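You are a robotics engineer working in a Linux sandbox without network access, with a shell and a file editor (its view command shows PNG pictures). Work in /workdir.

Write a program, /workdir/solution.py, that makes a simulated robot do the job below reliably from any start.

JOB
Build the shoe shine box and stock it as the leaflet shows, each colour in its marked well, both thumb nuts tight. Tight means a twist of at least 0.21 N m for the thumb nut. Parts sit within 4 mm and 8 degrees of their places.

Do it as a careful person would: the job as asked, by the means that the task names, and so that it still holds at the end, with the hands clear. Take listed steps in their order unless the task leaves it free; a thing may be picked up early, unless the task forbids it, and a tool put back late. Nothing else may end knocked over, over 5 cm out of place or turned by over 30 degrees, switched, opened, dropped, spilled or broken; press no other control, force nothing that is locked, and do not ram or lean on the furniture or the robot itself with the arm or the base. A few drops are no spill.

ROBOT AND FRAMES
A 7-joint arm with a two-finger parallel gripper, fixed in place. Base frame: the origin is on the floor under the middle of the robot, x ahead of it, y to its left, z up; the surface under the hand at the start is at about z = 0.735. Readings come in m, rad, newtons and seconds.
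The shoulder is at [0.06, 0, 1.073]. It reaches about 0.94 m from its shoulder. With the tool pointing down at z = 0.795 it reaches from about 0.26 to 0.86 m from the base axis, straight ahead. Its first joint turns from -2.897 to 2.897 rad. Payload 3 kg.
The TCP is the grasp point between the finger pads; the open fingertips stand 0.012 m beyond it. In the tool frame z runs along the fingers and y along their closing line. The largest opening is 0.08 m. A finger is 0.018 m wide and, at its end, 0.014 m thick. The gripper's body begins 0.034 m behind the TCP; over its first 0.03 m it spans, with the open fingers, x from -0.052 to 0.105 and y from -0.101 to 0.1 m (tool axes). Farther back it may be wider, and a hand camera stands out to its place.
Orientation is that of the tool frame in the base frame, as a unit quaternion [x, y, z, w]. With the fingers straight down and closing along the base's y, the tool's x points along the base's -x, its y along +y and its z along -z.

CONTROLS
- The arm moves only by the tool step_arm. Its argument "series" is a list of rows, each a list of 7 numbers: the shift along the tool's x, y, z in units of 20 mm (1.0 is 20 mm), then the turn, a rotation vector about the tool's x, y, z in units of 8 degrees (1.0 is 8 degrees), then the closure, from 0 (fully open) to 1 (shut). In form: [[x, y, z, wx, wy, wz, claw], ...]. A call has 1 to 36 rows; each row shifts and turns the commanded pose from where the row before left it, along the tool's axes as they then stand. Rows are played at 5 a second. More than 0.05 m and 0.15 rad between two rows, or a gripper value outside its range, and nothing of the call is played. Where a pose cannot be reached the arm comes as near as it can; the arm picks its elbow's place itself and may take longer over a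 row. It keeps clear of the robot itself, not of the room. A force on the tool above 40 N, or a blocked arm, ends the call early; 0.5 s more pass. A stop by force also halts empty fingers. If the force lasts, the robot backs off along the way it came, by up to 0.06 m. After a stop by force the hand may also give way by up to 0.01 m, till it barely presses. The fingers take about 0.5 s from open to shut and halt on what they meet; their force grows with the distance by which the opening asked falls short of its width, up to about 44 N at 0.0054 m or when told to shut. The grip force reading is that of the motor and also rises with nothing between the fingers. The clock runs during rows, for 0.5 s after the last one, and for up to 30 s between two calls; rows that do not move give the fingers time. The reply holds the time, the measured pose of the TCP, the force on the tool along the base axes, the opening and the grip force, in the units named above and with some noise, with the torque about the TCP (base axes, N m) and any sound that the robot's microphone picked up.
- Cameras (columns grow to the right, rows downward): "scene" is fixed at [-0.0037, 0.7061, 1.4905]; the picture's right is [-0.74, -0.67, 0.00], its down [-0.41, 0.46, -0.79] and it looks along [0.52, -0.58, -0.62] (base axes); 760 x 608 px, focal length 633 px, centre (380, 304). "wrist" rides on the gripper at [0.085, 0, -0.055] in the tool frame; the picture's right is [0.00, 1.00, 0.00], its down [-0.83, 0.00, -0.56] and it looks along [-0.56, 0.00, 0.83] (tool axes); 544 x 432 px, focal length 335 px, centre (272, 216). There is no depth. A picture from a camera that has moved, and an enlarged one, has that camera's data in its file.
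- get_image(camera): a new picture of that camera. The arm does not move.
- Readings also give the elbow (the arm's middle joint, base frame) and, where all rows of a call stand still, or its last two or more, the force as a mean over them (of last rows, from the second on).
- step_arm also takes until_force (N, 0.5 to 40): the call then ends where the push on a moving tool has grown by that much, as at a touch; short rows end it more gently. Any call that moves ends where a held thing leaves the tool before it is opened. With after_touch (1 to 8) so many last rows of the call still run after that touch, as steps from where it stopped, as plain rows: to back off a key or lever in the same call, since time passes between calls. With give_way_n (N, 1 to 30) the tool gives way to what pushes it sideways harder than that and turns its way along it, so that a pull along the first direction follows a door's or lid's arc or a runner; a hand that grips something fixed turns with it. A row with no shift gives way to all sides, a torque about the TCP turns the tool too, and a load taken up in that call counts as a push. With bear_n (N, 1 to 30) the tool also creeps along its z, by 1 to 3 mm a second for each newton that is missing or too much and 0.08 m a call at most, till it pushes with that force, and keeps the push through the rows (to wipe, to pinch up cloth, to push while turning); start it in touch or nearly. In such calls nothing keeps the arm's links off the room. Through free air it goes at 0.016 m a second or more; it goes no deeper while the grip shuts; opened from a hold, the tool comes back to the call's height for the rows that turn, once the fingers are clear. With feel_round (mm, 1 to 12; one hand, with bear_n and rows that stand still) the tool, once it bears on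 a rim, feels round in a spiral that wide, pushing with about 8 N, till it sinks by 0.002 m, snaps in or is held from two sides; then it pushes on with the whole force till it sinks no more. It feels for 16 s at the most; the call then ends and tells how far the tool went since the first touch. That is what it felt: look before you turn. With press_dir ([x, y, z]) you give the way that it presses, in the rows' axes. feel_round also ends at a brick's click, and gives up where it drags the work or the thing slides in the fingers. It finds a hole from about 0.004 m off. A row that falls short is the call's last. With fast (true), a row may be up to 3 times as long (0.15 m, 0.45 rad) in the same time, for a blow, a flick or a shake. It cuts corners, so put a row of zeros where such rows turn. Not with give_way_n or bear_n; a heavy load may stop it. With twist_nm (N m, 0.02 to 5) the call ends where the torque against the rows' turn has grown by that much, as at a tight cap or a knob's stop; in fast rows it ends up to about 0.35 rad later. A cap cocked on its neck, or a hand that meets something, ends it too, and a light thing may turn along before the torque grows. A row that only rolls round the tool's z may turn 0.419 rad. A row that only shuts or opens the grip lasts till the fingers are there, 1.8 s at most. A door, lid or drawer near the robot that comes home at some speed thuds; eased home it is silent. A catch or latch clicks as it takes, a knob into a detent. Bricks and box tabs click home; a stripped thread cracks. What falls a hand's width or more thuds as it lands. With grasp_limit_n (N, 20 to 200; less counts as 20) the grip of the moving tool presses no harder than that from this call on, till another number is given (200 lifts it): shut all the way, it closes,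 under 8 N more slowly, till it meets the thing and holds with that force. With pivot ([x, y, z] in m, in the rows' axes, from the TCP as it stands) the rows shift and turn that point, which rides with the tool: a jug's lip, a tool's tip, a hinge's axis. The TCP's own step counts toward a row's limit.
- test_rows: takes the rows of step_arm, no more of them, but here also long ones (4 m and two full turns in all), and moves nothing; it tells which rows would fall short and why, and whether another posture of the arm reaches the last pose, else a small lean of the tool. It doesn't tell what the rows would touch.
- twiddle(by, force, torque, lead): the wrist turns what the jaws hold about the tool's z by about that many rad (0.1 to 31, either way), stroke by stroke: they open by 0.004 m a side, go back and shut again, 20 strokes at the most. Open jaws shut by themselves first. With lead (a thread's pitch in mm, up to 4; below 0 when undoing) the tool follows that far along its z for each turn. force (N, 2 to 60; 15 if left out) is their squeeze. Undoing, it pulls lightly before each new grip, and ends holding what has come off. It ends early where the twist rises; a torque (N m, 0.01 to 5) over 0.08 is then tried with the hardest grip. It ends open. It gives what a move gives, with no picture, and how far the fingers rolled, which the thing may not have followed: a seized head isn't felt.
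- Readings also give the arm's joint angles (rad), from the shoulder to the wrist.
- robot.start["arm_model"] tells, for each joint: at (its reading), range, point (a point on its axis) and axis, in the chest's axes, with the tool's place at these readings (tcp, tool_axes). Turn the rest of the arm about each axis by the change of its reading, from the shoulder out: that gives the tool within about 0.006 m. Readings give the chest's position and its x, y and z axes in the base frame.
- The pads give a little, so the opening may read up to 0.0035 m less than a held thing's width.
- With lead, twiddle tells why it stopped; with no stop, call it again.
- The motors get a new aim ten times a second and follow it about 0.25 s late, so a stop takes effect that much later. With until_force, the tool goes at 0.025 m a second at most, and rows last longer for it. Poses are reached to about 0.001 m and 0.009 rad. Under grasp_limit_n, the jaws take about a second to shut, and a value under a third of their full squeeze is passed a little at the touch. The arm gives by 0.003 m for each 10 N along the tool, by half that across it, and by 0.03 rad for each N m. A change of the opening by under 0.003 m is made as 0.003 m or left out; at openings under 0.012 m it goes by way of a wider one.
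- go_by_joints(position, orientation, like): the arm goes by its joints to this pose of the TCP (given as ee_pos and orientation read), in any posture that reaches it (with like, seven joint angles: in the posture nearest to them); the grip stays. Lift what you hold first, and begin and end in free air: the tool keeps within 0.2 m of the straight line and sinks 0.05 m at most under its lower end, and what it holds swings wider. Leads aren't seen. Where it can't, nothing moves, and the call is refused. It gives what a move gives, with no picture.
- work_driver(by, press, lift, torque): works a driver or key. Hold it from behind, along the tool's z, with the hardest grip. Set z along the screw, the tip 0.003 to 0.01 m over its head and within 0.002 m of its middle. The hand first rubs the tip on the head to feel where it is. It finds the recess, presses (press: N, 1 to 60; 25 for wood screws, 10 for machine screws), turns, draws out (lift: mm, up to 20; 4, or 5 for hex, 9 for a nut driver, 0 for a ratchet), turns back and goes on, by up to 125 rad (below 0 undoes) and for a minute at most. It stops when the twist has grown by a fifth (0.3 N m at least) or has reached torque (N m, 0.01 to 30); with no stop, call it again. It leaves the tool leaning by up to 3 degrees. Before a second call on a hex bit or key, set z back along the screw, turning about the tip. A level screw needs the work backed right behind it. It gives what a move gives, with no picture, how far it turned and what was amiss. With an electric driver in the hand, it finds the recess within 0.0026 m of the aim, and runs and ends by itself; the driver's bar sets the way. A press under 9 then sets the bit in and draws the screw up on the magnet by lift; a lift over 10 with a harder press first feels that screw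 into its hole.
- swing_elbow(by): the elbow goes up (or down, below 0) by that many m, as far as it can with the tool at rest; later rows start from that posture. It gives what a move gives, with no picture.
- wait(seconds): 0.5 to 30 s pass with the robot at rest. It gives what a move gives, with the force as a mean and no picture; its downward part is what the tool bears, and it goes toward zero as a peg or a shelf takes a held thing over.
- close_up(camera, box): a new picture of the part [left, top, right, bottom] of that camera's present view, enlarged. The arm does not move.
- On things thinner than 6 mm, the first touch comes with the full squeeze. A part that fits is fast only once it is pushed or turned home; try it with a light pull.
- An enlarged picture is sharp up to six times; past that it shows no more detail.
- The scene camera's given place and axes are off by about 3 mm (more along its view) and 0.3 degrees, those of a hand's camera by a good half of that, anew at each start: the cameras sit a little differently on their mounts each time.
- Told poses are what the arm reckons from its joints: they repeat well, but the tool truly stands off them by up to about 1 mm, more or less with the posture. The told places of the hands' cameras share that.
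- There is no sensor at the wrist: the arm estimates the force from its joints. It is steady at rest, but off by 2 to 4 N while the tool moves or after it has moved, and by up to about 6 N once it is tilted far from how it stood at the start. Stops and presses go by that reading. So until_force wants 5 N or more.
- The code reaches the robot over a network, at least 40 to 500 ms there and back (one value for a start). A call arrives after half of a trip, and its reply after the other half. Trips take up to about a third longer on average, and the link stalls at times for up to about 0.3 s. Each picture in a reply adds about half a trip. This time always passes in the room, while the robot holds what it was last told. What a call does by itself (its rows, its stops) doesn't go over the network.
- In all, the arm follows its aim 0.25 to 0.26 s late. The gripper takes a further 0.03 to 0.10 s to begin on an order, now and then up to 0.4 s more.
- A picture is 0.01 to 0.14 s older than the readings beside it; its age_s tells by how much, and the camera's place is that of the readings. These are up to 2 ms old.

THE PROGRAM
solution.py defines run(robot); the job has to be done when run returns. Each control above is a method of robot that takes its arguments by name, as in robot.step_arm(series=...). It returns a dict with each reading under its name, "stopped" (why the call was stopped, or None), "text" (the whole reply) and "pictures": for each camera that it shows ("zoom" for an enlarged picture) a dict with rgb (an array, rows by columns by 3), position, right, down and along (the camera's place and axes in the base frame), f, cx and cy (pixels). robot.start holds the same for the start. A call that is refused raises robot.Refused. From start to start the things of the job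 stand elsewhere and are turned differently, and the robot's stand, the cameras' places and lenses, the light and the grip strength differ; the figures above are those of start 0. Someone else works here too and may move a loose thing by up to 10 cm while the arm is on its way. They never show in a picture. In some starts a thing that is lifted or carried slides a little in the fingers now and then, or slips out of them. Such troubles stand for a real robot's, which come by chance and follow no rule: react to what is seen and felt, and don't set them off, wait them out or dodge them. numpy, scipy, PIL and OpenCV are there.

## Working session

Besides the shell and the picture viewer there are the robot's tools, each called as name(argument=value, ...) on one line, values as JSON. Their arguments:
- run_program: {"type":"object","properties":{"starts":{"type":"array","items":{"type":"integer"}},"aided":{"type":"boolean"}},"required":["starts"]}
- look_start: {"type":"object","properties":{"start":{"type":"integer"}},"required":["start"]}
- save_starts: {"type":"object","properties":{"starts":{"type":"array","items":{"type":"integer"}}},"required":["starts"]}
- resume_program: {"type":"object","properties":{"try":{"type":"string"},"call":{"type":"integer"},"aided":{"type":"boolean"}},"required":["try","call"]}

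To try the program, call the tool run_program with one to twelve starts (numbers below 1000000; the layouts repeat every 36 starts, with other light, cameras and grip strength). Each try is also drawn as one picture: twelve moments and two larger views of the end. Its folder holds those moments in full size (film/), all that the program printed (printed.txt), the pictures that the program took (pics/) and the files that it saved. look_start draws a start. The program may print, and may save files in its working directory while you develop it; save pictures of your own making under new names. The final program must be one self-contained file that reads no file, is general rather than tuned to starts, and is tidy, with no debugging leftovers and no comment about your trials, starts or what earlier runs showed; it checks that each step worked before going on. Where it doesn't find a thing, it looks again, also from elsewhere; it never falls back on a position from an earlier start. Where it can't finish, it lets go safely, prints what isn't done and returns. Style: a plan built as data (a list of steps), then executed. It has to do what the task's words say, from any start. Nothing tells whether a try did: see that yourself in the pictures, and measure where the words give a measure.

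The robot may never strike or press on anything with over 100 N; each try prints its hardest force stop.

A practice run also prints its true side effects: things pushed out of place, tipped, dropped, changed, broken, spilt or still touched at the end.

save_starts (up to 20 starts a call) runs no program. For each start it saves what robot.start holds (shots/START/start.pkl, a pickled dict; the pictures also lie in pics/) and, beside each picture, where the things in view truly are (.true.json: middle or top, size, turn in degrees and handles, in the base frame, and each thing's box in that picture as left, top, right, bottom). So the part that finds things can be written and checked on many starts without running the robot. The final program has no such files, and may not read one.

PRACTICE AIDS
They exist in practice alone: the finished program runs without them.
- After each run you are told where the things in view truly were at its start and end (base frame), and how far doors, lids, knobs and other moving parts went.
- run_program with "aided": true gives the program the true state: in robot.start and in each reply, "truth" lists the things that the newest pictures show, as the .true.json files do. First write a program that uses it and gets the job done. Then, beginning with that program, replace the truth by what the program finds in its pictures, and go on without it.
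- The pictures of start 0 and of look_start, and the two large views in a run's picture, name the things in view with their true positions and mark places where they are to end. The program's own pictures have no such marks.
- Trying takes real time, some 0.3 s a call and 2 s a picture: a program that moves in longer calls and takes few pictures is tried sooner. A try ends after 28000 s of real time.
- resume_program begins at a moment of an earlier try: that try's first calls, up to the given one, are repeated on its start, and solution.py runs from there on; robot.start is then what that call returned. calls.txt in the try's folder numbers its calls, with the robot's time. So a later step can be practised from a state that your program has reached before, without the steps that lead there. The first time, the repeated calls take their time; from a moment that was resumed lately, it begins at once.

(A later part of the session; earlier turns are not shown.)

run_program(starts=[133,134,135,136,137,141,142,143,110,108,111,113], aided=true)

```text
start 133: the program ran to its end; ended at 1885 s after 835 calls; force stops 0; side effects: none; picture: runs/043_start133/film.png
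truly, at the start (base frame, m): shine box base middle [0.384, 0.421, 0.818], turned -41.0 degrees; green end panel middle [0.01, 0.639, 0.805], turned 47.0 degrees; red side panel middle [0.179, 0.589, 0.769], turned 47.0 degrees; green end panel middle [0.118, 0.754, 0.805], turned 47.0 degrees; red side panel middle [0.212, 0.558, 0.769], turned 47.0 degrees; yellow divider middle [0.15, 0.616, 0.769], turned 47.0 degrees; foot rest middle [0.106, 0.657, 0.762], turned 47.0 degrees; black polish tin middle [0.49, 0.108, 0.753], turned -9.0 degrees; black dauber middle [0.615, 0.026, 0.787], turned 96.0 degrees; brown polish tin middle [0.799, 0.165, 0.751], turned -33.0 degrees; brown dauber middle [0.693, 0.064, 0.787], turned 148.0 degrees; cream polish tin middle [0.582, 0.189, 0.753], turned -141.0 degrees; cream dauber middle [0.703, 0.276, 0.787], turned 26.0 degrees; blue bottle middle [0.674, 0.423, 0.75], turned 142.0 degrees; white bottle middle [0.544, 0.329, 0.759], turned 64.0 degrees; thumb nut middle [0.767, 0.266, 0.751], turned 58.0 degrees
truly, at the end (base frame, m): shine box base middle [0.384, 0.421, 0.818], turned -42.0 degrees; green end panel middle [0.275, 0.518, 0.811], turned 48.0 degrees; red side panel middle [0.336, 0.367, 0.775], turned -42.0 degrees; green end panel middle [0.492, 0.324, 0.811], turned -132.0 degrees; red side panel middle [0.432, 0.475, 0.775], turned 138.0 degrees; yellow divider middle [0.383, 0.421, 0.775], turned 48.0 degrees; foot rest middle [0.384, 0.421, 0.883], turned -42.0 degrees; black polish tin middle [0.389, 0.368, 0.773], turned 8.0 degrees; black dauber middle [0.324, 0.416, 0.793], turned 174.0 degrees; brown polish tin middle [0.435, 0.423, 0.773], turned 75.0 degrees; brown dauber middle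 [0.355, 0.447, 0.793], turned -71.0 degrees; cream polish tin middle [0.449, 0.363, 0.773], turned -62.0 degrees; cream dauber middle [0.383, 0.478, 0.793], turned 14.0 degrees; blue bottle middle [0.295, 0.455, 0.795], turned -51.0 degrees; white bottle middle [0.34, 0.505, 0.795], turned 108.0 degrees; thumb nut middle [0.475, 0.34, 0.894], turned 9.0 degrees
left [] calls 835 cpu 210

start 134: the program ran to its end; ended at 1658 s after 907 calls; force stops 0; side effects: none; picture: runs/043_start134/film.png
truly, at the start (base frame, m): shine box base middle [0.44, 0.401, 0.818], turned -39.0 degrees; green end panel middle [0.053, 0.607, 0.805], turned 48.0 degrees; red side panel middle [0.223, 0.56, 0.769], turned 48.0 degrees; green end panel middle [0.159, 0.725, 0.805], turned 48.0 degrees; red side panel middle [0.257, 0.53, 0.769], turned 48.0 degrees; yellow divider middle [0.194, 0.587, 0.769], turned 48.0 degrees; foot rest middle [0.149, 0.627, 0.762], turned 48.0 degrees; black polish tin middle [0.472, 0.124, 0.753], turned -119.0 degrees; black dauber middle [0.531, 0.207, 0.779], turned -60.0 degrees; brown polish tin middle [0.607, 0.141, 0.753], turned 52.0 degrees; brown dauber middle [0.55, 0.267, 0.758], turned 46.0 degrees; cream polish tin middle [0.735, 0.064, 0.753], turned 139.0 degrees; cream dauber middle [0.754, 0.284, 0.779], turned 4.0 degrees; blue bottle middle [0.831, 0.142, 0.789], turned 118.0 degrees; white bottle middle [0.793, 0.219, 0.789], turned 126.0 degrees; thumb nut middle [0.67, 0.309, 0.751], turned 6.0 degrees
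truly, at the end (base frame, m): shine box base middle [0.44, 0.4, 0.818], turned -39.0 degrees; green end panel middle [0.328, 0.493, 0.811], turned 50.0 degrees; red side panel middle [0.394, 0.345, 0.775], turned -39.0 degrees; green end panel middle [0.552, 0.308, 0.811], turned -130.0 degrees; red side panel middle [0.486, 0.456, 0.775], turned 140.0 degrees; yellow divider middle [0.44, 0.4, 0.775], turned 51.0 degrees; foot rest middle [0.44, 0.401, 0.883], turned -39.0 degrees; black polish tin middle [0.447, 0.349, 0.773], turned -96.0 degrees; black dauber middle [0.384, 0.392, 0.793], turned 36.0 degrees; brown polish tin middle [0.492, 0.403, 0.773], turned 104.0 degrees; brown dauber middle [0.411, 0.424, 0.793], turned -5.0 degrees; cream polish tin middle [0.508, 0.345, 0.773], turned -170.0 degrees; blue bottle middle [0.351, 0.43, 0.795], turned 153.0 degrees; white bottle middle [0.395, 0.483, 0.795], turned 132.0 degrees; thumb nut middle [0.346, 0.478, 0.894], turned 58.0 degrees; thumb nut middle [0.534, 0.323, 0.894], turned 130.0 degrees
left [] calls 907 cpu 288

start 135: the program ran to its end; ended at 1930 s after 856 calls; force stops 0; side effects: none; picture: runs/043_start135/film.png
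truly, at the start (base frame, m): shine box base middle [0.395, 0.423, 0.818], turned -40.0 degrees; green end panel middle [0.072, 0.692, 0.805], turned 51.0 degrees; red side panel middle [0.244, 0.653, 0.769], turned 51.0 degrees; green end panel middle [0.173, 0.814, 0.805], turned 51.0 degrees; red side panel middle [0.279, 0.624, 0.769], turned 51.0 degrees; yellow divider middle [0.213, 0.678, 0.769], turned 51.0 degrees; foot rest middle [0.167, 0.716, 0.762], turned 51.0 degrees; black polish tin middle [0.752, 0.239, 0.753], turned -29.0 degrees; black dauber middle [0.818, 0.188, 0.779], turned 83.0 degrees; brown polish tin middle [0.559, 0.145, 0.753], turned -106.0 degrees; brown dauber middle [0.868, 0.233, 0.779], turned -111.0 degrees; cream polish tin middle [0.684, 0.099, 0.753], turned 87.0 degrees; cream dauber middle [0.659, 0.22, 0.787], turned -155.0 degrees; blue bottle middle [0.638, 0.154, 0.789], turned -126.0 degrees; white bottle middle [0.614, 0.423, 0.75], turned -137.0 degrees; thumb nut middle [0.51, 0.238, 0.751], turned 144.0 degrees
truly, at the end (base frame, m): shine box base middle [0.394, 0.423, 0.818], turned -40.0 degrees; green end panel middle [0.505, 0.33, 0.811], turned 50.0 degrees; red side panel middle [0.347, 0.367, 0.775], turned -40.0 degrees; green end panel middle [0.283, 0.516, 0.811], turned -130.0 degrees; red side panel middle [0.44, 0.478, 0.775], turned 140.0 degrees; yellow divider middle [0.394, 0.424, 0.775], turned 50.0 degrees; foot rest middle [0.394, 0.422, 0.883], turned -40.0 degrees; black polish tin middle [0.401, 0.371, 0.773], turned 173.0 degrees; black dauber middle [0.338, 0.414, 0.793], turned 161.0 degrees; brown polish tin middle [0.446, 0.426, 0.773], turned -56.0 degrees; brown dauber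 middle [0.365, 0.447, 0.793], turned 59.0 degrees; cream polish tin middle [0.461, 0.367, 0.773], turned -148.0 degrees; cream dauber middle [0.392, 0.479, 0.793], turned -150.0 degrees; blue bottle middle [0.305, 0.452, 0.795], turned 179.0 degrees; white bottle middle [0.348, 0.505, 0.795], turned -142.0 degrees; thumb nut middle [0.3, 0.501, 0.894], turned 103.0 degrees
left [] calls 856 cpu 163

start 136: the program ran to its end; ended at 1512 s after 831 calls; force stops 0; side effects: none; picture: runs/043_start136/film.png
truly, at the start (base frame, m): shine box base middle [0.493, 0.365, 0.818], turned -58.0 degrees; green end panel middle [0.144, 0.63, 0.805], turned 49.0 degrees; red side panel middle [0.314, 0.585, 0.769], turned 49.0 degrees; green end panel middle [0.248, 0.748, 0.805], turned 49.0 degrees; red side panel middle [0.348, 0.555, 0.769], turned 49.0 degrees; yellow divider middle [0.284, 0.611, 0.769], turned 49.0 degrees; foot rest middle [0.239, 0.651, 0.762], turned 49.0 degrees; black polish tin middle [0.684, -0.044, 0.753], turned 154.0 degrees; black dauber middle [0.913, 0.153, 0.787], turned 64.0 degrees; brown polish tin middle [0.824, 0.212, 0.753], turned -6.0 degrees; brown dauber middle [0.611, 0.15, 0.787], turned -69.0 degrees; cream polish tin middle [0.678, 0.063, 0.753], turned 52.0 degrees; cream dauber middle [0.769, 0.1, 0.787], turned 29.0 degrees; blue bottle middle [0.735, 0.241, 0.789], turned 103.0 degrees; white bottle middle [0.826, -0.021, 0.75], turned -132.0 degrees; thumb nut middle [0.86, 0.089, 0.751], turned 151.0 degrees
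truly, at the end (base frame, m): shine box base middle [0.492, 0.365, 0.818], turned -58.0 degrees; green end panel middle [0.567, 0.241, 0.811], turned 32.0 degrees; red side panel middle [0.43, 0.327, 0.775], turned -58.0 degrees; green end panel middle [0.415, 0.488, 0.811], turned 32.0 degrees; red side panel middle [0.553, 0.403, 0.775], turned 122.0 degrees; yellow divider middle [0.492, 0.365, 0.775], turned 32.0 degrees; foot rest middle [0.492, 0.366, 0.883], turned -58.0 degrees; black polish tin middle [0.48, 0.314, 0.773], turned 111.0 degrees; black dauber middle [0.435, 0.375, 0.793], turned 95.0 degrees; brown polish tin middle [0.542, 0.35, 0.773], turned 39.0 degrees; brown dauber middle [0.472, 0.397, 0.793], turned 37.0 degrees; cream polish tin middle [0.537, 0.291, 0.773], turned 129.0 degrees; cream dauber middle [0.508, 0.419, 0.793], turned 16.0 degrees; blue bottle middle [0.417, 0.422, 0.795], turned 120.0 degrees; white bottle middle [0.474, 0.458, 0.795], turned 91.0 degrees; thumb nut middle [0.556, 0.261, 0.894], turned 85.0 degrees
left [] calls 831 cpu 170

start 137: the program ran to its end; ended at 1802 s after 831 calls; force stops 0; side effects: none; picture: runs/043_start137/film.png
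truly, at the start (base frame, m): shine box base middle [0.295, 0.481, 0.818], turned -43.0 degrees; red side panel middle [0.106, 0.657, 0.769], turned 48.0 degrees; green end panel middle [0.042, 0.822, 0.805], turned 48.0 degrees; red side panel middle [0.14, 0.627, 0.769], turned 48.0 degrees; yellow divider middle [0.077, 0.684, 0.769], turned 48.0 degrees; foot rest middle [0.032, 0.724, 0.762], turned 48.0 degrees; black polish tin middle [0.478, 0.368, 0.753], turned 71.0 degrees; black dauber middle [0.504, 0.135, 0.787], turned 109.0 degrees; brown polish tin middle [0.519, 0.249, 0.753], turned -53.0 degrees; brown dauber middle [0.661, 0.211, 0.787], turned 117.0 degrees; cream polish tin middle [0.632, 0.345, 0.753], turned 141.0 degrees; cream dauber middle [0.764, 0.269, 0.779], turned 162.0 degrees; blue bottle middle [0.49, 0.078, 0.789], turned 48.0 degrees; white bottle middle [0.591, 0.477, 0.772], turned 162.0 degrees; thumb nut middle [0.602, 0.141, 0.751], turned -33.0 degrees; thumb nut middle [0.441, 0.265, 0.751], turned 140.0 degrees
truly, at the end (base frame, m): shine box base middle [0.295, 0.479, 0.818], turned -43.0 degrees; green end panel middle [0.401, 0.38, 0.811], turned 47.0 degrees; red side panel middle [0.245, 0.427, 0.775], turned -44.0 degrees; green end panel middle [0.189, 0.579, 0.811], turned -133.0 degrees; red side panel middle [0.344, 0.532, 0.775], turned 137.0 degrees; yellow divider middle [0.295, 0.479, 0.775], turned 47.0 degrees; foot rest middle [0.295, 0.479, 0.883], turned -43.0 degrees; black polish tin middle [0.298, 0.427, 0.773], turned 148.0 degrees; black dauber middle [0.239, 0.475, 0.793], turned 170.0 degrees; brown polish tin middle [0.346, 0.479, 0.773], turned -21.0 degrees; brown dauber middle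 [0.267, 0.506, 0.793], turned -122.0 degrees; cream polish tin middle [0.359, 0.42, 0.773], turned -158.0 degrees; cream dauber middle [0.296, 0.537, 0.793], turned 163.0 degrees; blue bottle middle [0.208, 0.514, 0.795], turned -115.0 degrees; white bottle middle [0.254, 0.565, 0.795], turned -78.0 degrees; thumb nut middle [0.383, 0.395, 0.894], turned -11.0 degrees
left [] calls 831 cpu 162

start 141: the program ran to its end; ended at 2287 s after 983 calls; force stops 0; side effects: none; picture: runs/043_start141/film.png
truly, at the start (base frame, m): shine box base middle [0.495, 0.371, 0.818], turned -46.0 degrees; green end panel middle [0.136, 0.605, 0.805], turned 45.0 degrees; red side panel middle [0.304, 0.549, 0.769], turned 45.0 degrees; green end panel middle [0.248, 0.717, 0.805], turned 45.0 degrees; red side panel middle [0.335, 0.517, 0.769], turned 45.0 degrees; yellow divider middle [0.275, 0.577, 0.769], turned 45.0 degrees; foot rest middle [0.233, 0.62, 0.762], turned 45.0 degrees; black polish tin middle [0.798, 0.06, 0.753], turned 20.0 degrees; black dauber middle [0.778, 0.374, 0.746], turned 166.0 degrees; brown polish tin middle [0.516, 0.108, 0.751], turned -32.0 degrees; brown dauber middle [0.905, 0.188, 0.787], turned -104.0 degrees; cream polish tin middle [0.599, 0.034, 0.752], turned 69.0 degrees; cream dauber middle [0.703, 0.141, 0.787], turned 86.0 degrees; blue bottle middle [0.589, 0.228, 0.763], turned -144.0 degrees; white bottle middle [0.729, 0.289, 0.789], turned 25.0 degrees; thumb nut middle [0.676, 0.085, 0.751], turned 178.0 degrees
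truly, at the end (base frame, m): 
left [19, 20, 21, 22] calls 983 cpu 830

start 142: the program ran to its end; ended at 1530 s after 762 calls; force stops 0; side effects: none; picture: runs/043_start142/film.png
truly, at the start (base frame, m): shine box base middle [0.399, 0.407, 0.818], turned -35.0 degrees; green end panel middle [0.019, 0.643, 0.805], turned 42.0 degrees; red side panel middle [0.184, 0.578, 0.769], turned 42.0 degrees; green end panel middle [0.137, 0.749, 0.805], turned 42.0 degrees; red side panel middle [0.214, 0.545, 0.769], turned 42.0 degrees; yellow divider middle [0.157, 0.608, 0.769], turned 42.0 degrees; foot rest middle [0.117, 0.653, 0.762], turned 42.0 degrees; black polish tin middle [0.785, 0.218, 0.753], turned 153.0 degrees; black dauber middle [0.658, 0.113, 0.787], turned 53.0 degrees; brown polish tin middle [0.463, 0.151, 0.753], turned -18.0 degrees; brown dauber middle [0.632, 0.187, 0.787], turned 71.0 degrees; cream polish tin middle [0.514, 0.08, 0.753], turned 82.0 degrees; cream dauber middle [0.761, 0.158, 0.787], turned -58.0 degrees; blue bottle middle [0.669, 0.346, 0.789], turned -72.0 degrees; white bottle middle [0.694, 0.006, 0.75], turned -128.0 degrees; thumb nut middle [0.55, 0.238, 0.751], turned -67.0 degrees
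truly, at the end (base frame, m): shine box base middle [0.398, 0.406, 0.818], turned -35.0 degrees; green end panel middle [0.279, 0.488, 0.811], turned 55.0 degrees; red side panel middle [0.357, 0.347, 0.775], turned -35.0 degrees; green end panel middle [0.517, 0.323, 0.811], turned -125.0 degrees; red side panel middle [0.439, 0.466, 0.775], turned 145.0 degrees; yellow divider middle [0.399, 0.406, 0.775], turned 55.0 degrees; foot rest middle [0.398, 0.406, 0.883], turned -34.0 degrees; black polish tin middle [0.409, 0.355, 0.773], turned 163.0 degrees; black dauber middle [0.343, 0.393, 0.793], turned 124.0 degrees; brown polish tin middle [0.45, 0.415, 0.773], turned 22.0 degrees; brown dauber middle [0.367, 0.428, 0.793], turned -158.0 degrees; cream polish tin middle [0.471, 0.357, 0.773], turned 167.0 degrees; cream dauber middle [0.391, 0.463, 0.793], turned -48.0 degrees; blue bottle middle [0.306, 0.428, 0.795], turned -136.0 degrees; white bottle middle [0.345, 0.484, 0.795], turned 8.0 degrees; thumb nut middle [0.298, 0.475, 0.894], turned -159.0 degrees
left [] calls 762 cpu 147

start 143: the program ran to its end; ended at 1758 s after 936 calls; force stops 0; side effects: none; picture: runs/043_start143/film.png
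truly, at the start (base frame, m): shine box base middle [0.494, 0.39, 0.818], turned -44.0 degrees; green end panel middle [0.115, 0.609, 0.805], turned 45.0 degrees; red side panel middle [0.283, 0.554, 0.769], turned 45.0 degrees; green end panel middle [0.226, 0.722, 0.805], turned 45.0 degrees; red side panel middle [0.315, 0.523, 0.769], turned 45.0 degrees; yellow divider middle [0.254, 0.583, 0.769], turned 45.0 degrees; foot rest middle [0.212, 0.625, 0.762], turned 45.0 degrees; black polish tin middle [0.729, 0.058, 0.753], turned 55.0 degrees; black dauber middle [0.628, 0.198, 0.787], turned -100.0 degrees; brown polish tin middle [0.524, 0.114, 0.745], turned 112.0 degrees; brown dauber middle [0.827, 0.008, 0.748], turned 48.0 degrees; cream polish tin middle [0.669, 0.087, 0.753], turned -137.0 degrees; cream dauber middle [0.708, 0.28, 0.787], turned -117.0 degrees; blue bottle middle [0.744, 0.321, 0.789], turned 156.0 degrees; white bottle middle [0.749, 0.15, 0.789], turned 88.0 degrees; thumb nut middle [0.92, 0.154, 0.751], turned 9.0 degrees
truly, at the end (base frame, m): shine box base middle [0.495, 0.389, 0.818], turned -44.0 degrees; green end panel middle [0.391, 0.491, 0.811], turned 46.0 degrees; red side panel middle [0.444, 0.338, 0.775], turned -45.0 degrees; green end panel middle [0.598, 0.287, 0.811], turned -134.0 degrees; red side panel middle [0.545, 0.441, 0.775], turned 136.0 degrees; yellow divider middle [0.495, 0.39, 0.775], turned 45.0 degrees; foot rest middle [0.497, 0.392, 0.884], turned -28.0 degrees; black polish tin middle [0.497, 0.336, 0.773], turned 56.0 degrees; black dauber middle [0.438, 0.386, 0.793], turned -9.0 degrees; brown polish tin middle [0.546, 0.388, 0.773], turned 159.0 degrees; brown dauber middle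 [0.468, 0.415, 0.793], turned -171.0 degrees; cream polish tin middle [0.558, 0.327, 0.773], turned -46.0 degrees; cream dauber middle [0.497, 0.446, 0.793], turned -131.0 degrees; blue bottle middle [0.409, 0.426, 0.795], turned 6.0 degrees; white bottle middle [0.455, 0.475, 0.795], turned 89.0 degrees; thumb nut middle [0.582, 0.304, 0.894], turned -175.0 degrees
left [] calls 936 cpu 191

start 110: the program ran to its end; ended at 1858 s after 826 calls; force stops 0; side effects: none; picture: runs/043_start110/film.png
truly, at the start (base frame, m): shine box base middle [0.507, 0.344, 0.818], turned -45.0 degrees; green end panel middle [0.134, 0.621, 0.805], turned 48.0 degrees; red side panel middle [0.304, 0.572, 0.769], turned 48.0 degrees; green end panel middle [0.241, 0.737, 0.805], turned 48.0 degrees; red side panel middle [0.373, 0.511, 0.761], turned -133.0 degrees; yellow divider middle [0.275, 0.6, 0.769], turned 48.0 degrees; foot rest middle [0.231, 0.64, 0.762], turned 48.0 degrees; black polish tin middle [0.851, 0.073, 0.752], turned 33.0 degrees; black dauber middle [0.757, 0.221, 0.787], turned 27.0 degrees; brown polish tin middle [0.801, 0.26, 0.753], turned 179.0 degrees; brown dauber middle [0.631, 0.193, 0.787], turned -145.0 degrees; cream polish tin middle [0.623, 0.042, 0.753], turned 65.0 degrees; cream dauber middle [0.869, 0.132, 0.787], turned 123.0 degrees; blue bottle middle [0.705, 0.109, 0.789], turned -21.0 degrees; white bottle middle [0.727, -0.017, 0.789], turned 83.0 degrees; thumb nut middle [0.772, 0.118, 0.751], turned 67.0 degrees
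truly, at the end (base frame, m): shine box base middle [0.507, 0.343, 0.818], turned -45.0 degrees; green end panel middle [0.609, 0.24, 0.811], turned 45.0 degrees; red side panel middle [0.455, 0.293, 0.775], turned -45.0 degrees; green end panel middle [0.405, 0.446, 0.811], turned 45.0 degrees; red side panel middle [0.558, 0.394, 0.775], turned 135.0 degrees; yellow divider middle [0.507, 0.343, 0.775], turned 45.0 degrees; foot rest middle [0.507, 0.343, 0.883], turned -45.0 degrees; black polish tin middle [0.509, 0.291, 0.773], turned 50.0 degrees; black dauber middle [0.45, 0.34, 0.793], turned 87.0 degrees; brown polish tin middle [0.558, 0.341, 0.773], turned -136.0 degrees; brown dauber middle [0.481, 0.37, 0.793], turned 5.0 degrees; cream polish tin middle [0.568, 0.28, 0.773], turned 153.0 degrees; blue bottle middle [0.422, 0.382, 0.795], turned -81.0 degrees; white bottle middle [0.47, 0.429, 0.795], turned 97.0 degrees; thumb nut middle [0.593, 0.256, 0.894], turned -42.0 degrees; thumb nut middle [0.421, 0.43, 0.894], turned 14.0 degrees
left [] calls 826 cpu 155

start 108: the program ran to its end; ended at 1790 s after 976 calls; force stops 0; side effects: none; picture: runs/043_start108/film.png
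truly, at the start (base frame, m): shine box base middle [0.553, 0.07, 0.818], turned -81.0 degrees; green end panel middle [0.472, 0.499, 0.805], turned 0.0 degrees; red side panel middle [0.553, 0.342, 0.769], turned 0.0 degrees; green end panel middle [0.63, 0.501, 0.805], turned 0.0 degrees; red side panel middle [0.553, 0.297, 0.769], turned 0.0 degrees; yellow divider middle [0.552, 0.382, 0.769], turned 0.0 degrees; foot rest middle [0.552, 0.442, 0.762], turned 0.0 degrees; black polish tin middle [0.481, -0.368, 0.753], turned 7.0 degrees; black dauber middle [0.359, -0.284, 0.787], turned 125.0 degrees; brown polish tin middle [0.438, -0.172, 0.753], turned -136.0 degrees; brown dauber middle [0.622, -0.374, 0.787], turned -113.0 degrees; cream polish tin middle [0.588, -0.143, 0.753], turned -93.0 degrees; cream dauber middle [0.683, -0.378, 0.779], turned 68.0 degrees; blue bottle middle [0.616, -0.269, 0.789], turned -69.0 degrees; white bottle middle [0.372, -0.155, 0.789], turned -127.0 degrees; thumb nut middle [0.681, -0.296, 0.744], turned 151.0 degrees
truly, at the end (base frame, m): shine box base middle [0.556, 0.066, 0.818], turned -80.0 degrees; green end panel middle [0.531, 0.21, 0.811], turned 10.0 degrees; red side panel middle [0.485, 0.055, 0.775], turned -80.0 degrees; green end panel middle [0.58, -0.076, 0.811], turned -170.0 degrees; red side panel middle [0.627, 0.079, 0.775], turned 100.0 degrees; yellow divider middle [0.556, 0.067, 0.775], turned 10.0 degrees; foot rest middle [0.556, 0.066, 0.883], turned -81.0 degrees; black polish tin middle [0.527, 0.024, 0.773], turned 47.0 degrees; black dauber middle [0.508, 0.097, 0.793], turned -150.0 degrees; brown polish tin middle [0.597, 0.035, 0.773], turned -127.0 degrees; brown dauber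 middle [0.55, 0.104, 0.793], turned 17.0 degrees; cream polish tin middle [0.571, -0.019, 0.773], turned 67.0 degrees; cream dauber middle [0.591, 0.11, 0.793], turned 79.0 degrees; blue bottle middle [0.507, 0.148, 0.795], turned -120.0 degrees; white bottle middle [0.574, 0.158, 0.795], turned -73.0 degrees; thumb nut middle [0.576, -0.054, 0.894], turned 61.0 degrees
truly, parts that move: light switch rocker turns from -7 (shut) to 7 (open) degrees: 7 at the start, 7 to 7 on the way, 7 at the end
left [] calls 976 cpu 157

start 111: the program ran to its end; ended at 1660 s after 799 calls; force stops 0; side effects: none; picture: runs/043_start111/film.png
truly, at the start (base frame, m): shine box base middle [0.509, 0.385, 0.818], turned -42.0 degrees; green end panel middle [0.153, 0.633, 0.805], turned 43.0 degrees; red side panel middle [0.318, 0.57, 0.769], turned 43.0 degrees; green end panel middle [0.27, 0.74, 0.805], turned 43.0 degrees; red side panel middle [0.349, 0.537, 0.769], turned 43.0 degrees; yellow divider middle [0.291, 0.6, 0.769], turned 43.0 degrees; foot rest middle [0.251, 0.644, 0.762], turned 43.0 degrees; black polish tin middle [0.798, 0.052, 0.753], turned 132.0 degrees; black dauber middle [0.732, 0.286, 0.787], turned 88.0 degrees; brown polish tin middle [0.592, 0.063, 0.753], turned 73.0 degrees; brown dauber middle [0.863, 0.087, 0.779], turned 66.0 degrees; cream polish tin middle [0.682, 0.079, 0.753], turned -166.0 degrees; cream dauber middle [0.87, 0.144, 0.787], turned -164.0 degrees; blue bottle middle [0.568, 0.153, 0.789], turned 102.0 degrees; white bottle middle [0.825, 0.194, 0.789], turned -55.0 degrees; thumb nut middle [0.665, 0.232, 0.751], turned -143.0 degrees
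truly, at the end (base frame, m): shine box base middle [0.509, 0.383, 0.818], turned -42.0 degrees; green end panel middle [0.401, 0.48, 0.811], turned 48.0 degrees; red side panel middle [0.461, 0.33, 0.775], turned -42.0 degrees; green end panel middle [0.618, 0.288, 0.811], turned -131.0 degrees; red side panel middle [0.557, 0.438, 0.775], turned 138.0 degrees; yellow divider middle [0.509, 0.383, 0.775], turned 48.0 degrees; foot rest middle [0.51, 0.383, 0.883], turned -42.0 degrees; black polish tin middle [0.514, 0.331, 0.773], turned 134.0 degrees; black dauber middle [0.453, 0.378, 0.793], turned 138.0 degrees; brown polish tin middle [0.562, 0.385, 0.773], turned 154.0 degrees; brown dauber middle [0.481, 0.409, 0.793], turned -174.0 degrees; cream polish tin middle [0.574, 0.324, 0.773], turned -73.0 degrees; blue bottle middle [0.421, 0.415, 0.795], turned 45.0 degrees; white bottle middle [0.466, 0.467, 0.795], turned -157.0 degrees; thumb nut middle [0.601, 0.302, 0.894], turned 35.0 degrees; thumb nut middle [0.418, 0.464, 0.894], turned 129.0 degrees
left [] calls 799 cpu 149

start 113: the program ran to its end; ended at 1813 s after 791 calls; force stops 0; side effects: none; picture: runs/043_start113/film.png
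truly, at the start (base frame, m): shine box base middle [0.391, 0.341, 0.818], turned -53.0 degrees; green end panel middle [0.03, 0.579, 0.805], turned 45.0 degrees; red side panel middle [0.198, 0.523, 0.769], turned 45.0 degrees; green end panel middle [0.142, 0.691, 0.805], turned 45.0 degrees; red side panel middle [0.23, 0.491, 0.769], turned 45.0 degrees; yellow divider middle [0.17, 0.552, 0.769], turned 45.0 degrees; foot rest middle [0.127, 0.594, 0.762], turned 45.0 degrees; black polish tin middle [0.696, 0.007, 0.753], turned 1.0 degrees; black dauber middle [0.636, -0.072, 0.779], turned 81.0 degrees; brown polish tin middle [0.601, 0.045, 0.753], turned 45.0 degrees; brown dauber middle [0.759, 0.199, 0.779], turned 31.0 degrees; cream polish tin middle [0.583, -0.035, 0.753], turned 124.0 degrees; cream dauber middle [0.751, 0.045, 0.779], turned -169.0 degrees; blue bottle middle [0.578, 0.105, 0.789], turned 112.0 degrees; white bottle middle [0.745, 0.112, 0.789], turned -78.0 degrees; thumb nut middle [0.596, 0.228, 0.751], turned -105.0 degrees
truly, at the end (base frame, m): shine box base middle [0.391, 0.341, 0.818], turned -54.0 degrees; green end panel middle [0.476, 0.224, 0.811], turned 36.0 degrees; red side panel middle [0.332, 0.299, 0.775], turned -54.0 degrees; green end panel middle [0.304, 0.458, 0.811], turned 37.0 degrees; red side panel middle [0.448, 0.385, 0.775], turned 126.0 degrees; yellow divider middle [0.391, 0.342, 0.775], turned 36.0 degrees; foot rest middle [0.39, 0.342, 0.883], turned -54.0 degrees; black polish tin middle [0.384, 0.29, 0.773], turned -53.0 degrees; black dauber middle [0.335, 0.347, 0.793], turned 147.0 degrees; brown polish tin middle [0.441, 0.332, 0.773], turned 126.0 degrees; brown dauber middle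 [0.368, 0.372, 0.793], turned 143.0 degrees; cream polish tin middle [0.443, 0.271, 0.773], turned 131.0 degrees; cream dauber middle [0.403, 0.397, 0.793], turned -163.0 degrees; blue bottle middle [0.311, 0.392, 0.795], turned 134.0 degrees; white bottle middle [0.367, 0.432, 0.795], turned -86.0 degrees; thumb nut middle [0.318, 0.44, 0.894], turned 6.0 degrees
left [] calls 791 cpu 151
```

```bash
cd /workdir; for d in runs/043_*; do echo == $d; grep -h -E '^!!' $d/log.txt | grep -v -E 'set down|lost |is built' | cut -c1-150 | head -20; done
```

```text
== runs/043_start108
!! #279 a dauber into its well: the cream dauber has left the fingers
!! #411 the far side panel, cleats inward: the red side panel stops 17 mm over its seat
!! #433 the far side panel, cleats inward: the red side panel stops 15 mm over its seat
!! #488 the far side panel, cleats inward: the red side panel stops 24 mm over its seat
!! #753 a thumb nut onto its stud: the yellow thumb nut is not where it was
== runs/043_start110
!! #66 a tin into its well: the cream tin has left the fingers
== runs/043_start111
!! #245 a dauber into its well: the brown dauber has left the fingers
== runs/043_start113
!! #678 a thumb nut onto its stud: the yellow thumb nut is not where it was
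== runs/043_start133
== runs/043_start134
!! #242 make room brown dauber
!! #242 set aside black dauber
!! #446 the far side panel, cleats inward: the red side panel has left the fingers
== runs/043_start135
!! #727 a thumb nut onto its stud: the yellow thumb nut has left the fingers
== runs/043_start136
== runs/043_start137
== runs/043_start141
!! #324 a dauber into its well: the cream dauber has left the fingers
!! #622 an end panel into its slots: the green end panel has left the fingers
!! #820 a thumb nut onto its stud: the yellow thumb nut has left the fingers
!! #848 make room yellow thumb nut
!! #848 push yellow thumb nut gap 0 n 6 move [-40.0 1.1 -0.0 | -0.00 -0.00 -0.00]
!! #875 make room yellow thumb nut
!! #875 push yellow thumb nut gap 80 n 7 move [-23.5 41.9 -0.1 | -0.00 -0.00 -0.00]
!! #902 make room yellow thumb nut
!! #902 a thumb nut onto its stud: there is no way to take the yellow thumb nut
!! #915 make room yellow thumb nut
!! #915 a thumb nut onto its stud: there is no way to take the yellow thumb nut
!! #928 make room yellow thumb nut
!! #928 a thumb nut onto its stud: there is no way to take the yellow thumb nut
!! #941 make room yellow thumb nut
!! #941 a thumb nut onto its stud: there is no way to take the yellow thumb nut
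!! #954 make room yellow thumb nut
!! #954 a thumb nut onto its stud: there is no way to take the yellow thumb nut
!! #967 make room yellow thumb nut
!! #967 a thumb nut onto its stud: there is no way to take the yellow thumb nut
!! #980 make room yellow thumb nut
== runs/043_start142
== runs/043_start143
!! #264 a dauber into its well: the brown dauber has left the fingers
!! #302 a dauber into its well: the brown dauber has left the fingers
!! #376 a dauber into its well: the brown dauber stops 4 mm over its seat
!! #732 the foot rest onto the studs: the black foot rest has left the fingers
```

```bash
cd /workdir; sed -n '/STEP 16/,/STEP 18/p' runs/043_start143/log.txt | cut -c1-200 | head -50; ls runs/043_start143/film | tr '\n' ' '
```

```text
STEP 16  the foot rest onto the studs call 706 cpu 159
   #712 refit black foot rest q0.80 n949 [0.3 -0.3 0.1 | -0.34 0.26 0.06] tilt 0
   #712 locate black foot rest q0.80 n949 [0.3 -0.3 0.1 | -0.34 0.26 0.06] tilt 0
   #712 refit black foot rest q0.79 n958 [-0.0 0.1 -0.0 | -0.00 0.00 -0.00] tilt 0
   #712 advance black foot rest at [-365.8 -29.1 18.1 | 0.06 0.03 89.67] cpu 161
!  #712 take black foot rest cost 0.1 gap 68 hold [-0.0 0.0 12.0 | 0.00 -0.00 0.00] tool z [-0. -0. -1.]
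   #716 refit black foot rest q0.78 n316 [-0.2 -0.1 1.1 | -0.33 0.40 0.08] tilt 1
   #716 refit black foot rest q0.79 n1265 [0.0 -0.1 0.2 | -0.29 0.22 0.02] tilt 0
   #718 refit black foot rest q0.80 n252 [0.3 0.1 -0.1 | 0.06 -0.10 0.02] tilt 0
   #718 refit black foot rest q0.79 n1534 [0.0 0.1 -0.0 | 0.16 -0.02 0.00] tilt 0
   #720 shut gap 53.7 force [-3.   -0.08 -1.4 ]
   T #721 held foot rest in tool [-0.6  0.4  2.5], believed [-0.   0.   3.4] tilt 0
   #722 lifted gap 53.7
   #722 gap 53.7
   #723 load q0.67 n151 [0.1 -0.6 -0.0 | -0.00 -0.00 0.13]
   T #725 held foot rest in tool [-0.1  0.4  7.7], believed [-0.1 -0.6  3.4] tilt 0
   #727 load q0.74 n165 [0.5 -0.0 -5.5 | -0.00 -0.04 -0.01]
   #730 load q0.73 n165 [0.0 -0.0 -0.0 | 0.00 -0.00 0.02]
   #731 load q0.73 n165 [0.0 0.0 -0.0 | 0.00 -0.00 0.01]
   #731 base False q0.00 [0.0 0.0 0.0 | 0.00 0.00 0.00]
   #732 step_arm: stopped in row 4: the held thing left the tool; the commanded pose is now the measured one [-0.5, -1.1, -0.9] [0.14, 0.0, 0.07]
   T #732 foot rest moved [0.494, 0.39, 0.943] -> [0.495, 0.39, 0.883] tilt 0 -> 0 yaw -44.0 -> -28.0 (tcp [0.49 0.39 0.95])
!! #732 lost black foot rest near [0.49 0.39 0.94]
!! #732 the foot rest onto the studs: the black foot rest has left the fingers
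STEP 16  the foot rest onto the studs call 733 cpu 164
   #742 refit black foot rest q0.26 n957 [0.7 -0.3 1.0 | -1.65 -0.55 1.34] tilt 2
   #742 locate black foot rest q0.36 n726 [-3.7 14.3 -0.4 | 21.09 13.20 2.83] tilt 25
!! #742 lost black foot rest near [0.49 0.39 0.94]
   #748 refit black foot rest q0.26 n962 [1.0 -1.0 1.0 | -4.08 -0.76 1.30] tilt 4
   #748 locate black foot rest q0.36 n731 [-3.5 14.1 -0.3 | 21.20 12.73 2.74] tilt 25
!! #748 lost black foot rest near [0.49 0.39 0.94]
   #757 identify ['black foot rest [0.5  0.39 0.88] t0']
   #763 refit black foot rest q0.80 n961 [-0.1 0.0 -0.1 | 0.59 0.06 0.06] tilt 0
   #763 locate black foot rest q0.80 n961 [-0.1 0.0 -0.1 | 0.59 0.06 0.06] tilt 0
   #763 refit black foot rest q0.80 n972 [-0.0 -0.1 0.1 | 0.00 0.00 -0.00] tilt 0
   #769 refit black foot rest q0.79 n961 [0.0 0.1 -0.4 | 0.55 0.18 0.00] tilt 1
   #769 locate black foot rest q0.79 n961 [0.0 0.1 -0.4 | 0.55 0.18 0.00] tilt 1
   #769 refit black foot rest q0.79 n972 [-0.1 -0.1 0.1 | 0.00 0.00 -0.00] tilt 0
   #769 refit black foot rest q0.79 n961 [0.1 0.1 -0.1 | 0.55 0.18 -0.00] tilt 1
   #769 locate black foot rest q0.79 n961 [0.1 0.1 -0.1 | 0.55 0.18 -0.00] tilt 1
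STEP 17  a thumb nut onto its stud call 770 cpu 181
   #776 refit yellow thumb nut q0.83 n175 [-0.2 -0.6 -0.4 | -1.53 1.25 -0.00] tilt 0
   #776 locate yellow thumb nut q0.83 n175 [-0.2 -0.6 -0.4 | -1.53 1.25 -0.00] tilt 0
   #776 refit yellow thumb nut q0.83 n175 [-0.0 -0.1 0.0 | 0.00 -0.00 -0.00] tilt 0
   #776 advance yellow thumb nut at [393.8 87.1 7.7 | 0.09 -0.03 178.80] cpu 181
!  #776 take yellow thumb nut cost 1.6 gap 43 hold [-1.2 0.0 17.4 | 0.00 -10.00 0.00] tool z [ 0.12  0.12 -0.98]
   #780 refit yellow thumb nut q0.84 n87 [-0.2 -0.3 -0.3 | -0.26 -0.18 -0.00] tilt 0
   #780 refit yellow thumb nut q0.81 n262 [-0.1 -0.1 -0.3 | 0.02 0.03 0.00] tilt 0
   #782 refit yellow thumb nut q0.70 n87 [0.7 -0.0 -0.3 | 0.09 -0.34 -0.00] tilt 0
   #782 refit yellow thumb nut q0.78 n349 [-0.0 0.0 0.1 | 0.02 0.04 -0.00] tilt 0
00_0s.png 01_102s.png 02_166s.png 03_295s.png 04_554s.png 05_698s.png 06_867s.png 07_985s.png 08_1160s.png 09_1501s.png 10_1663s.png 11_1758s.png 
```

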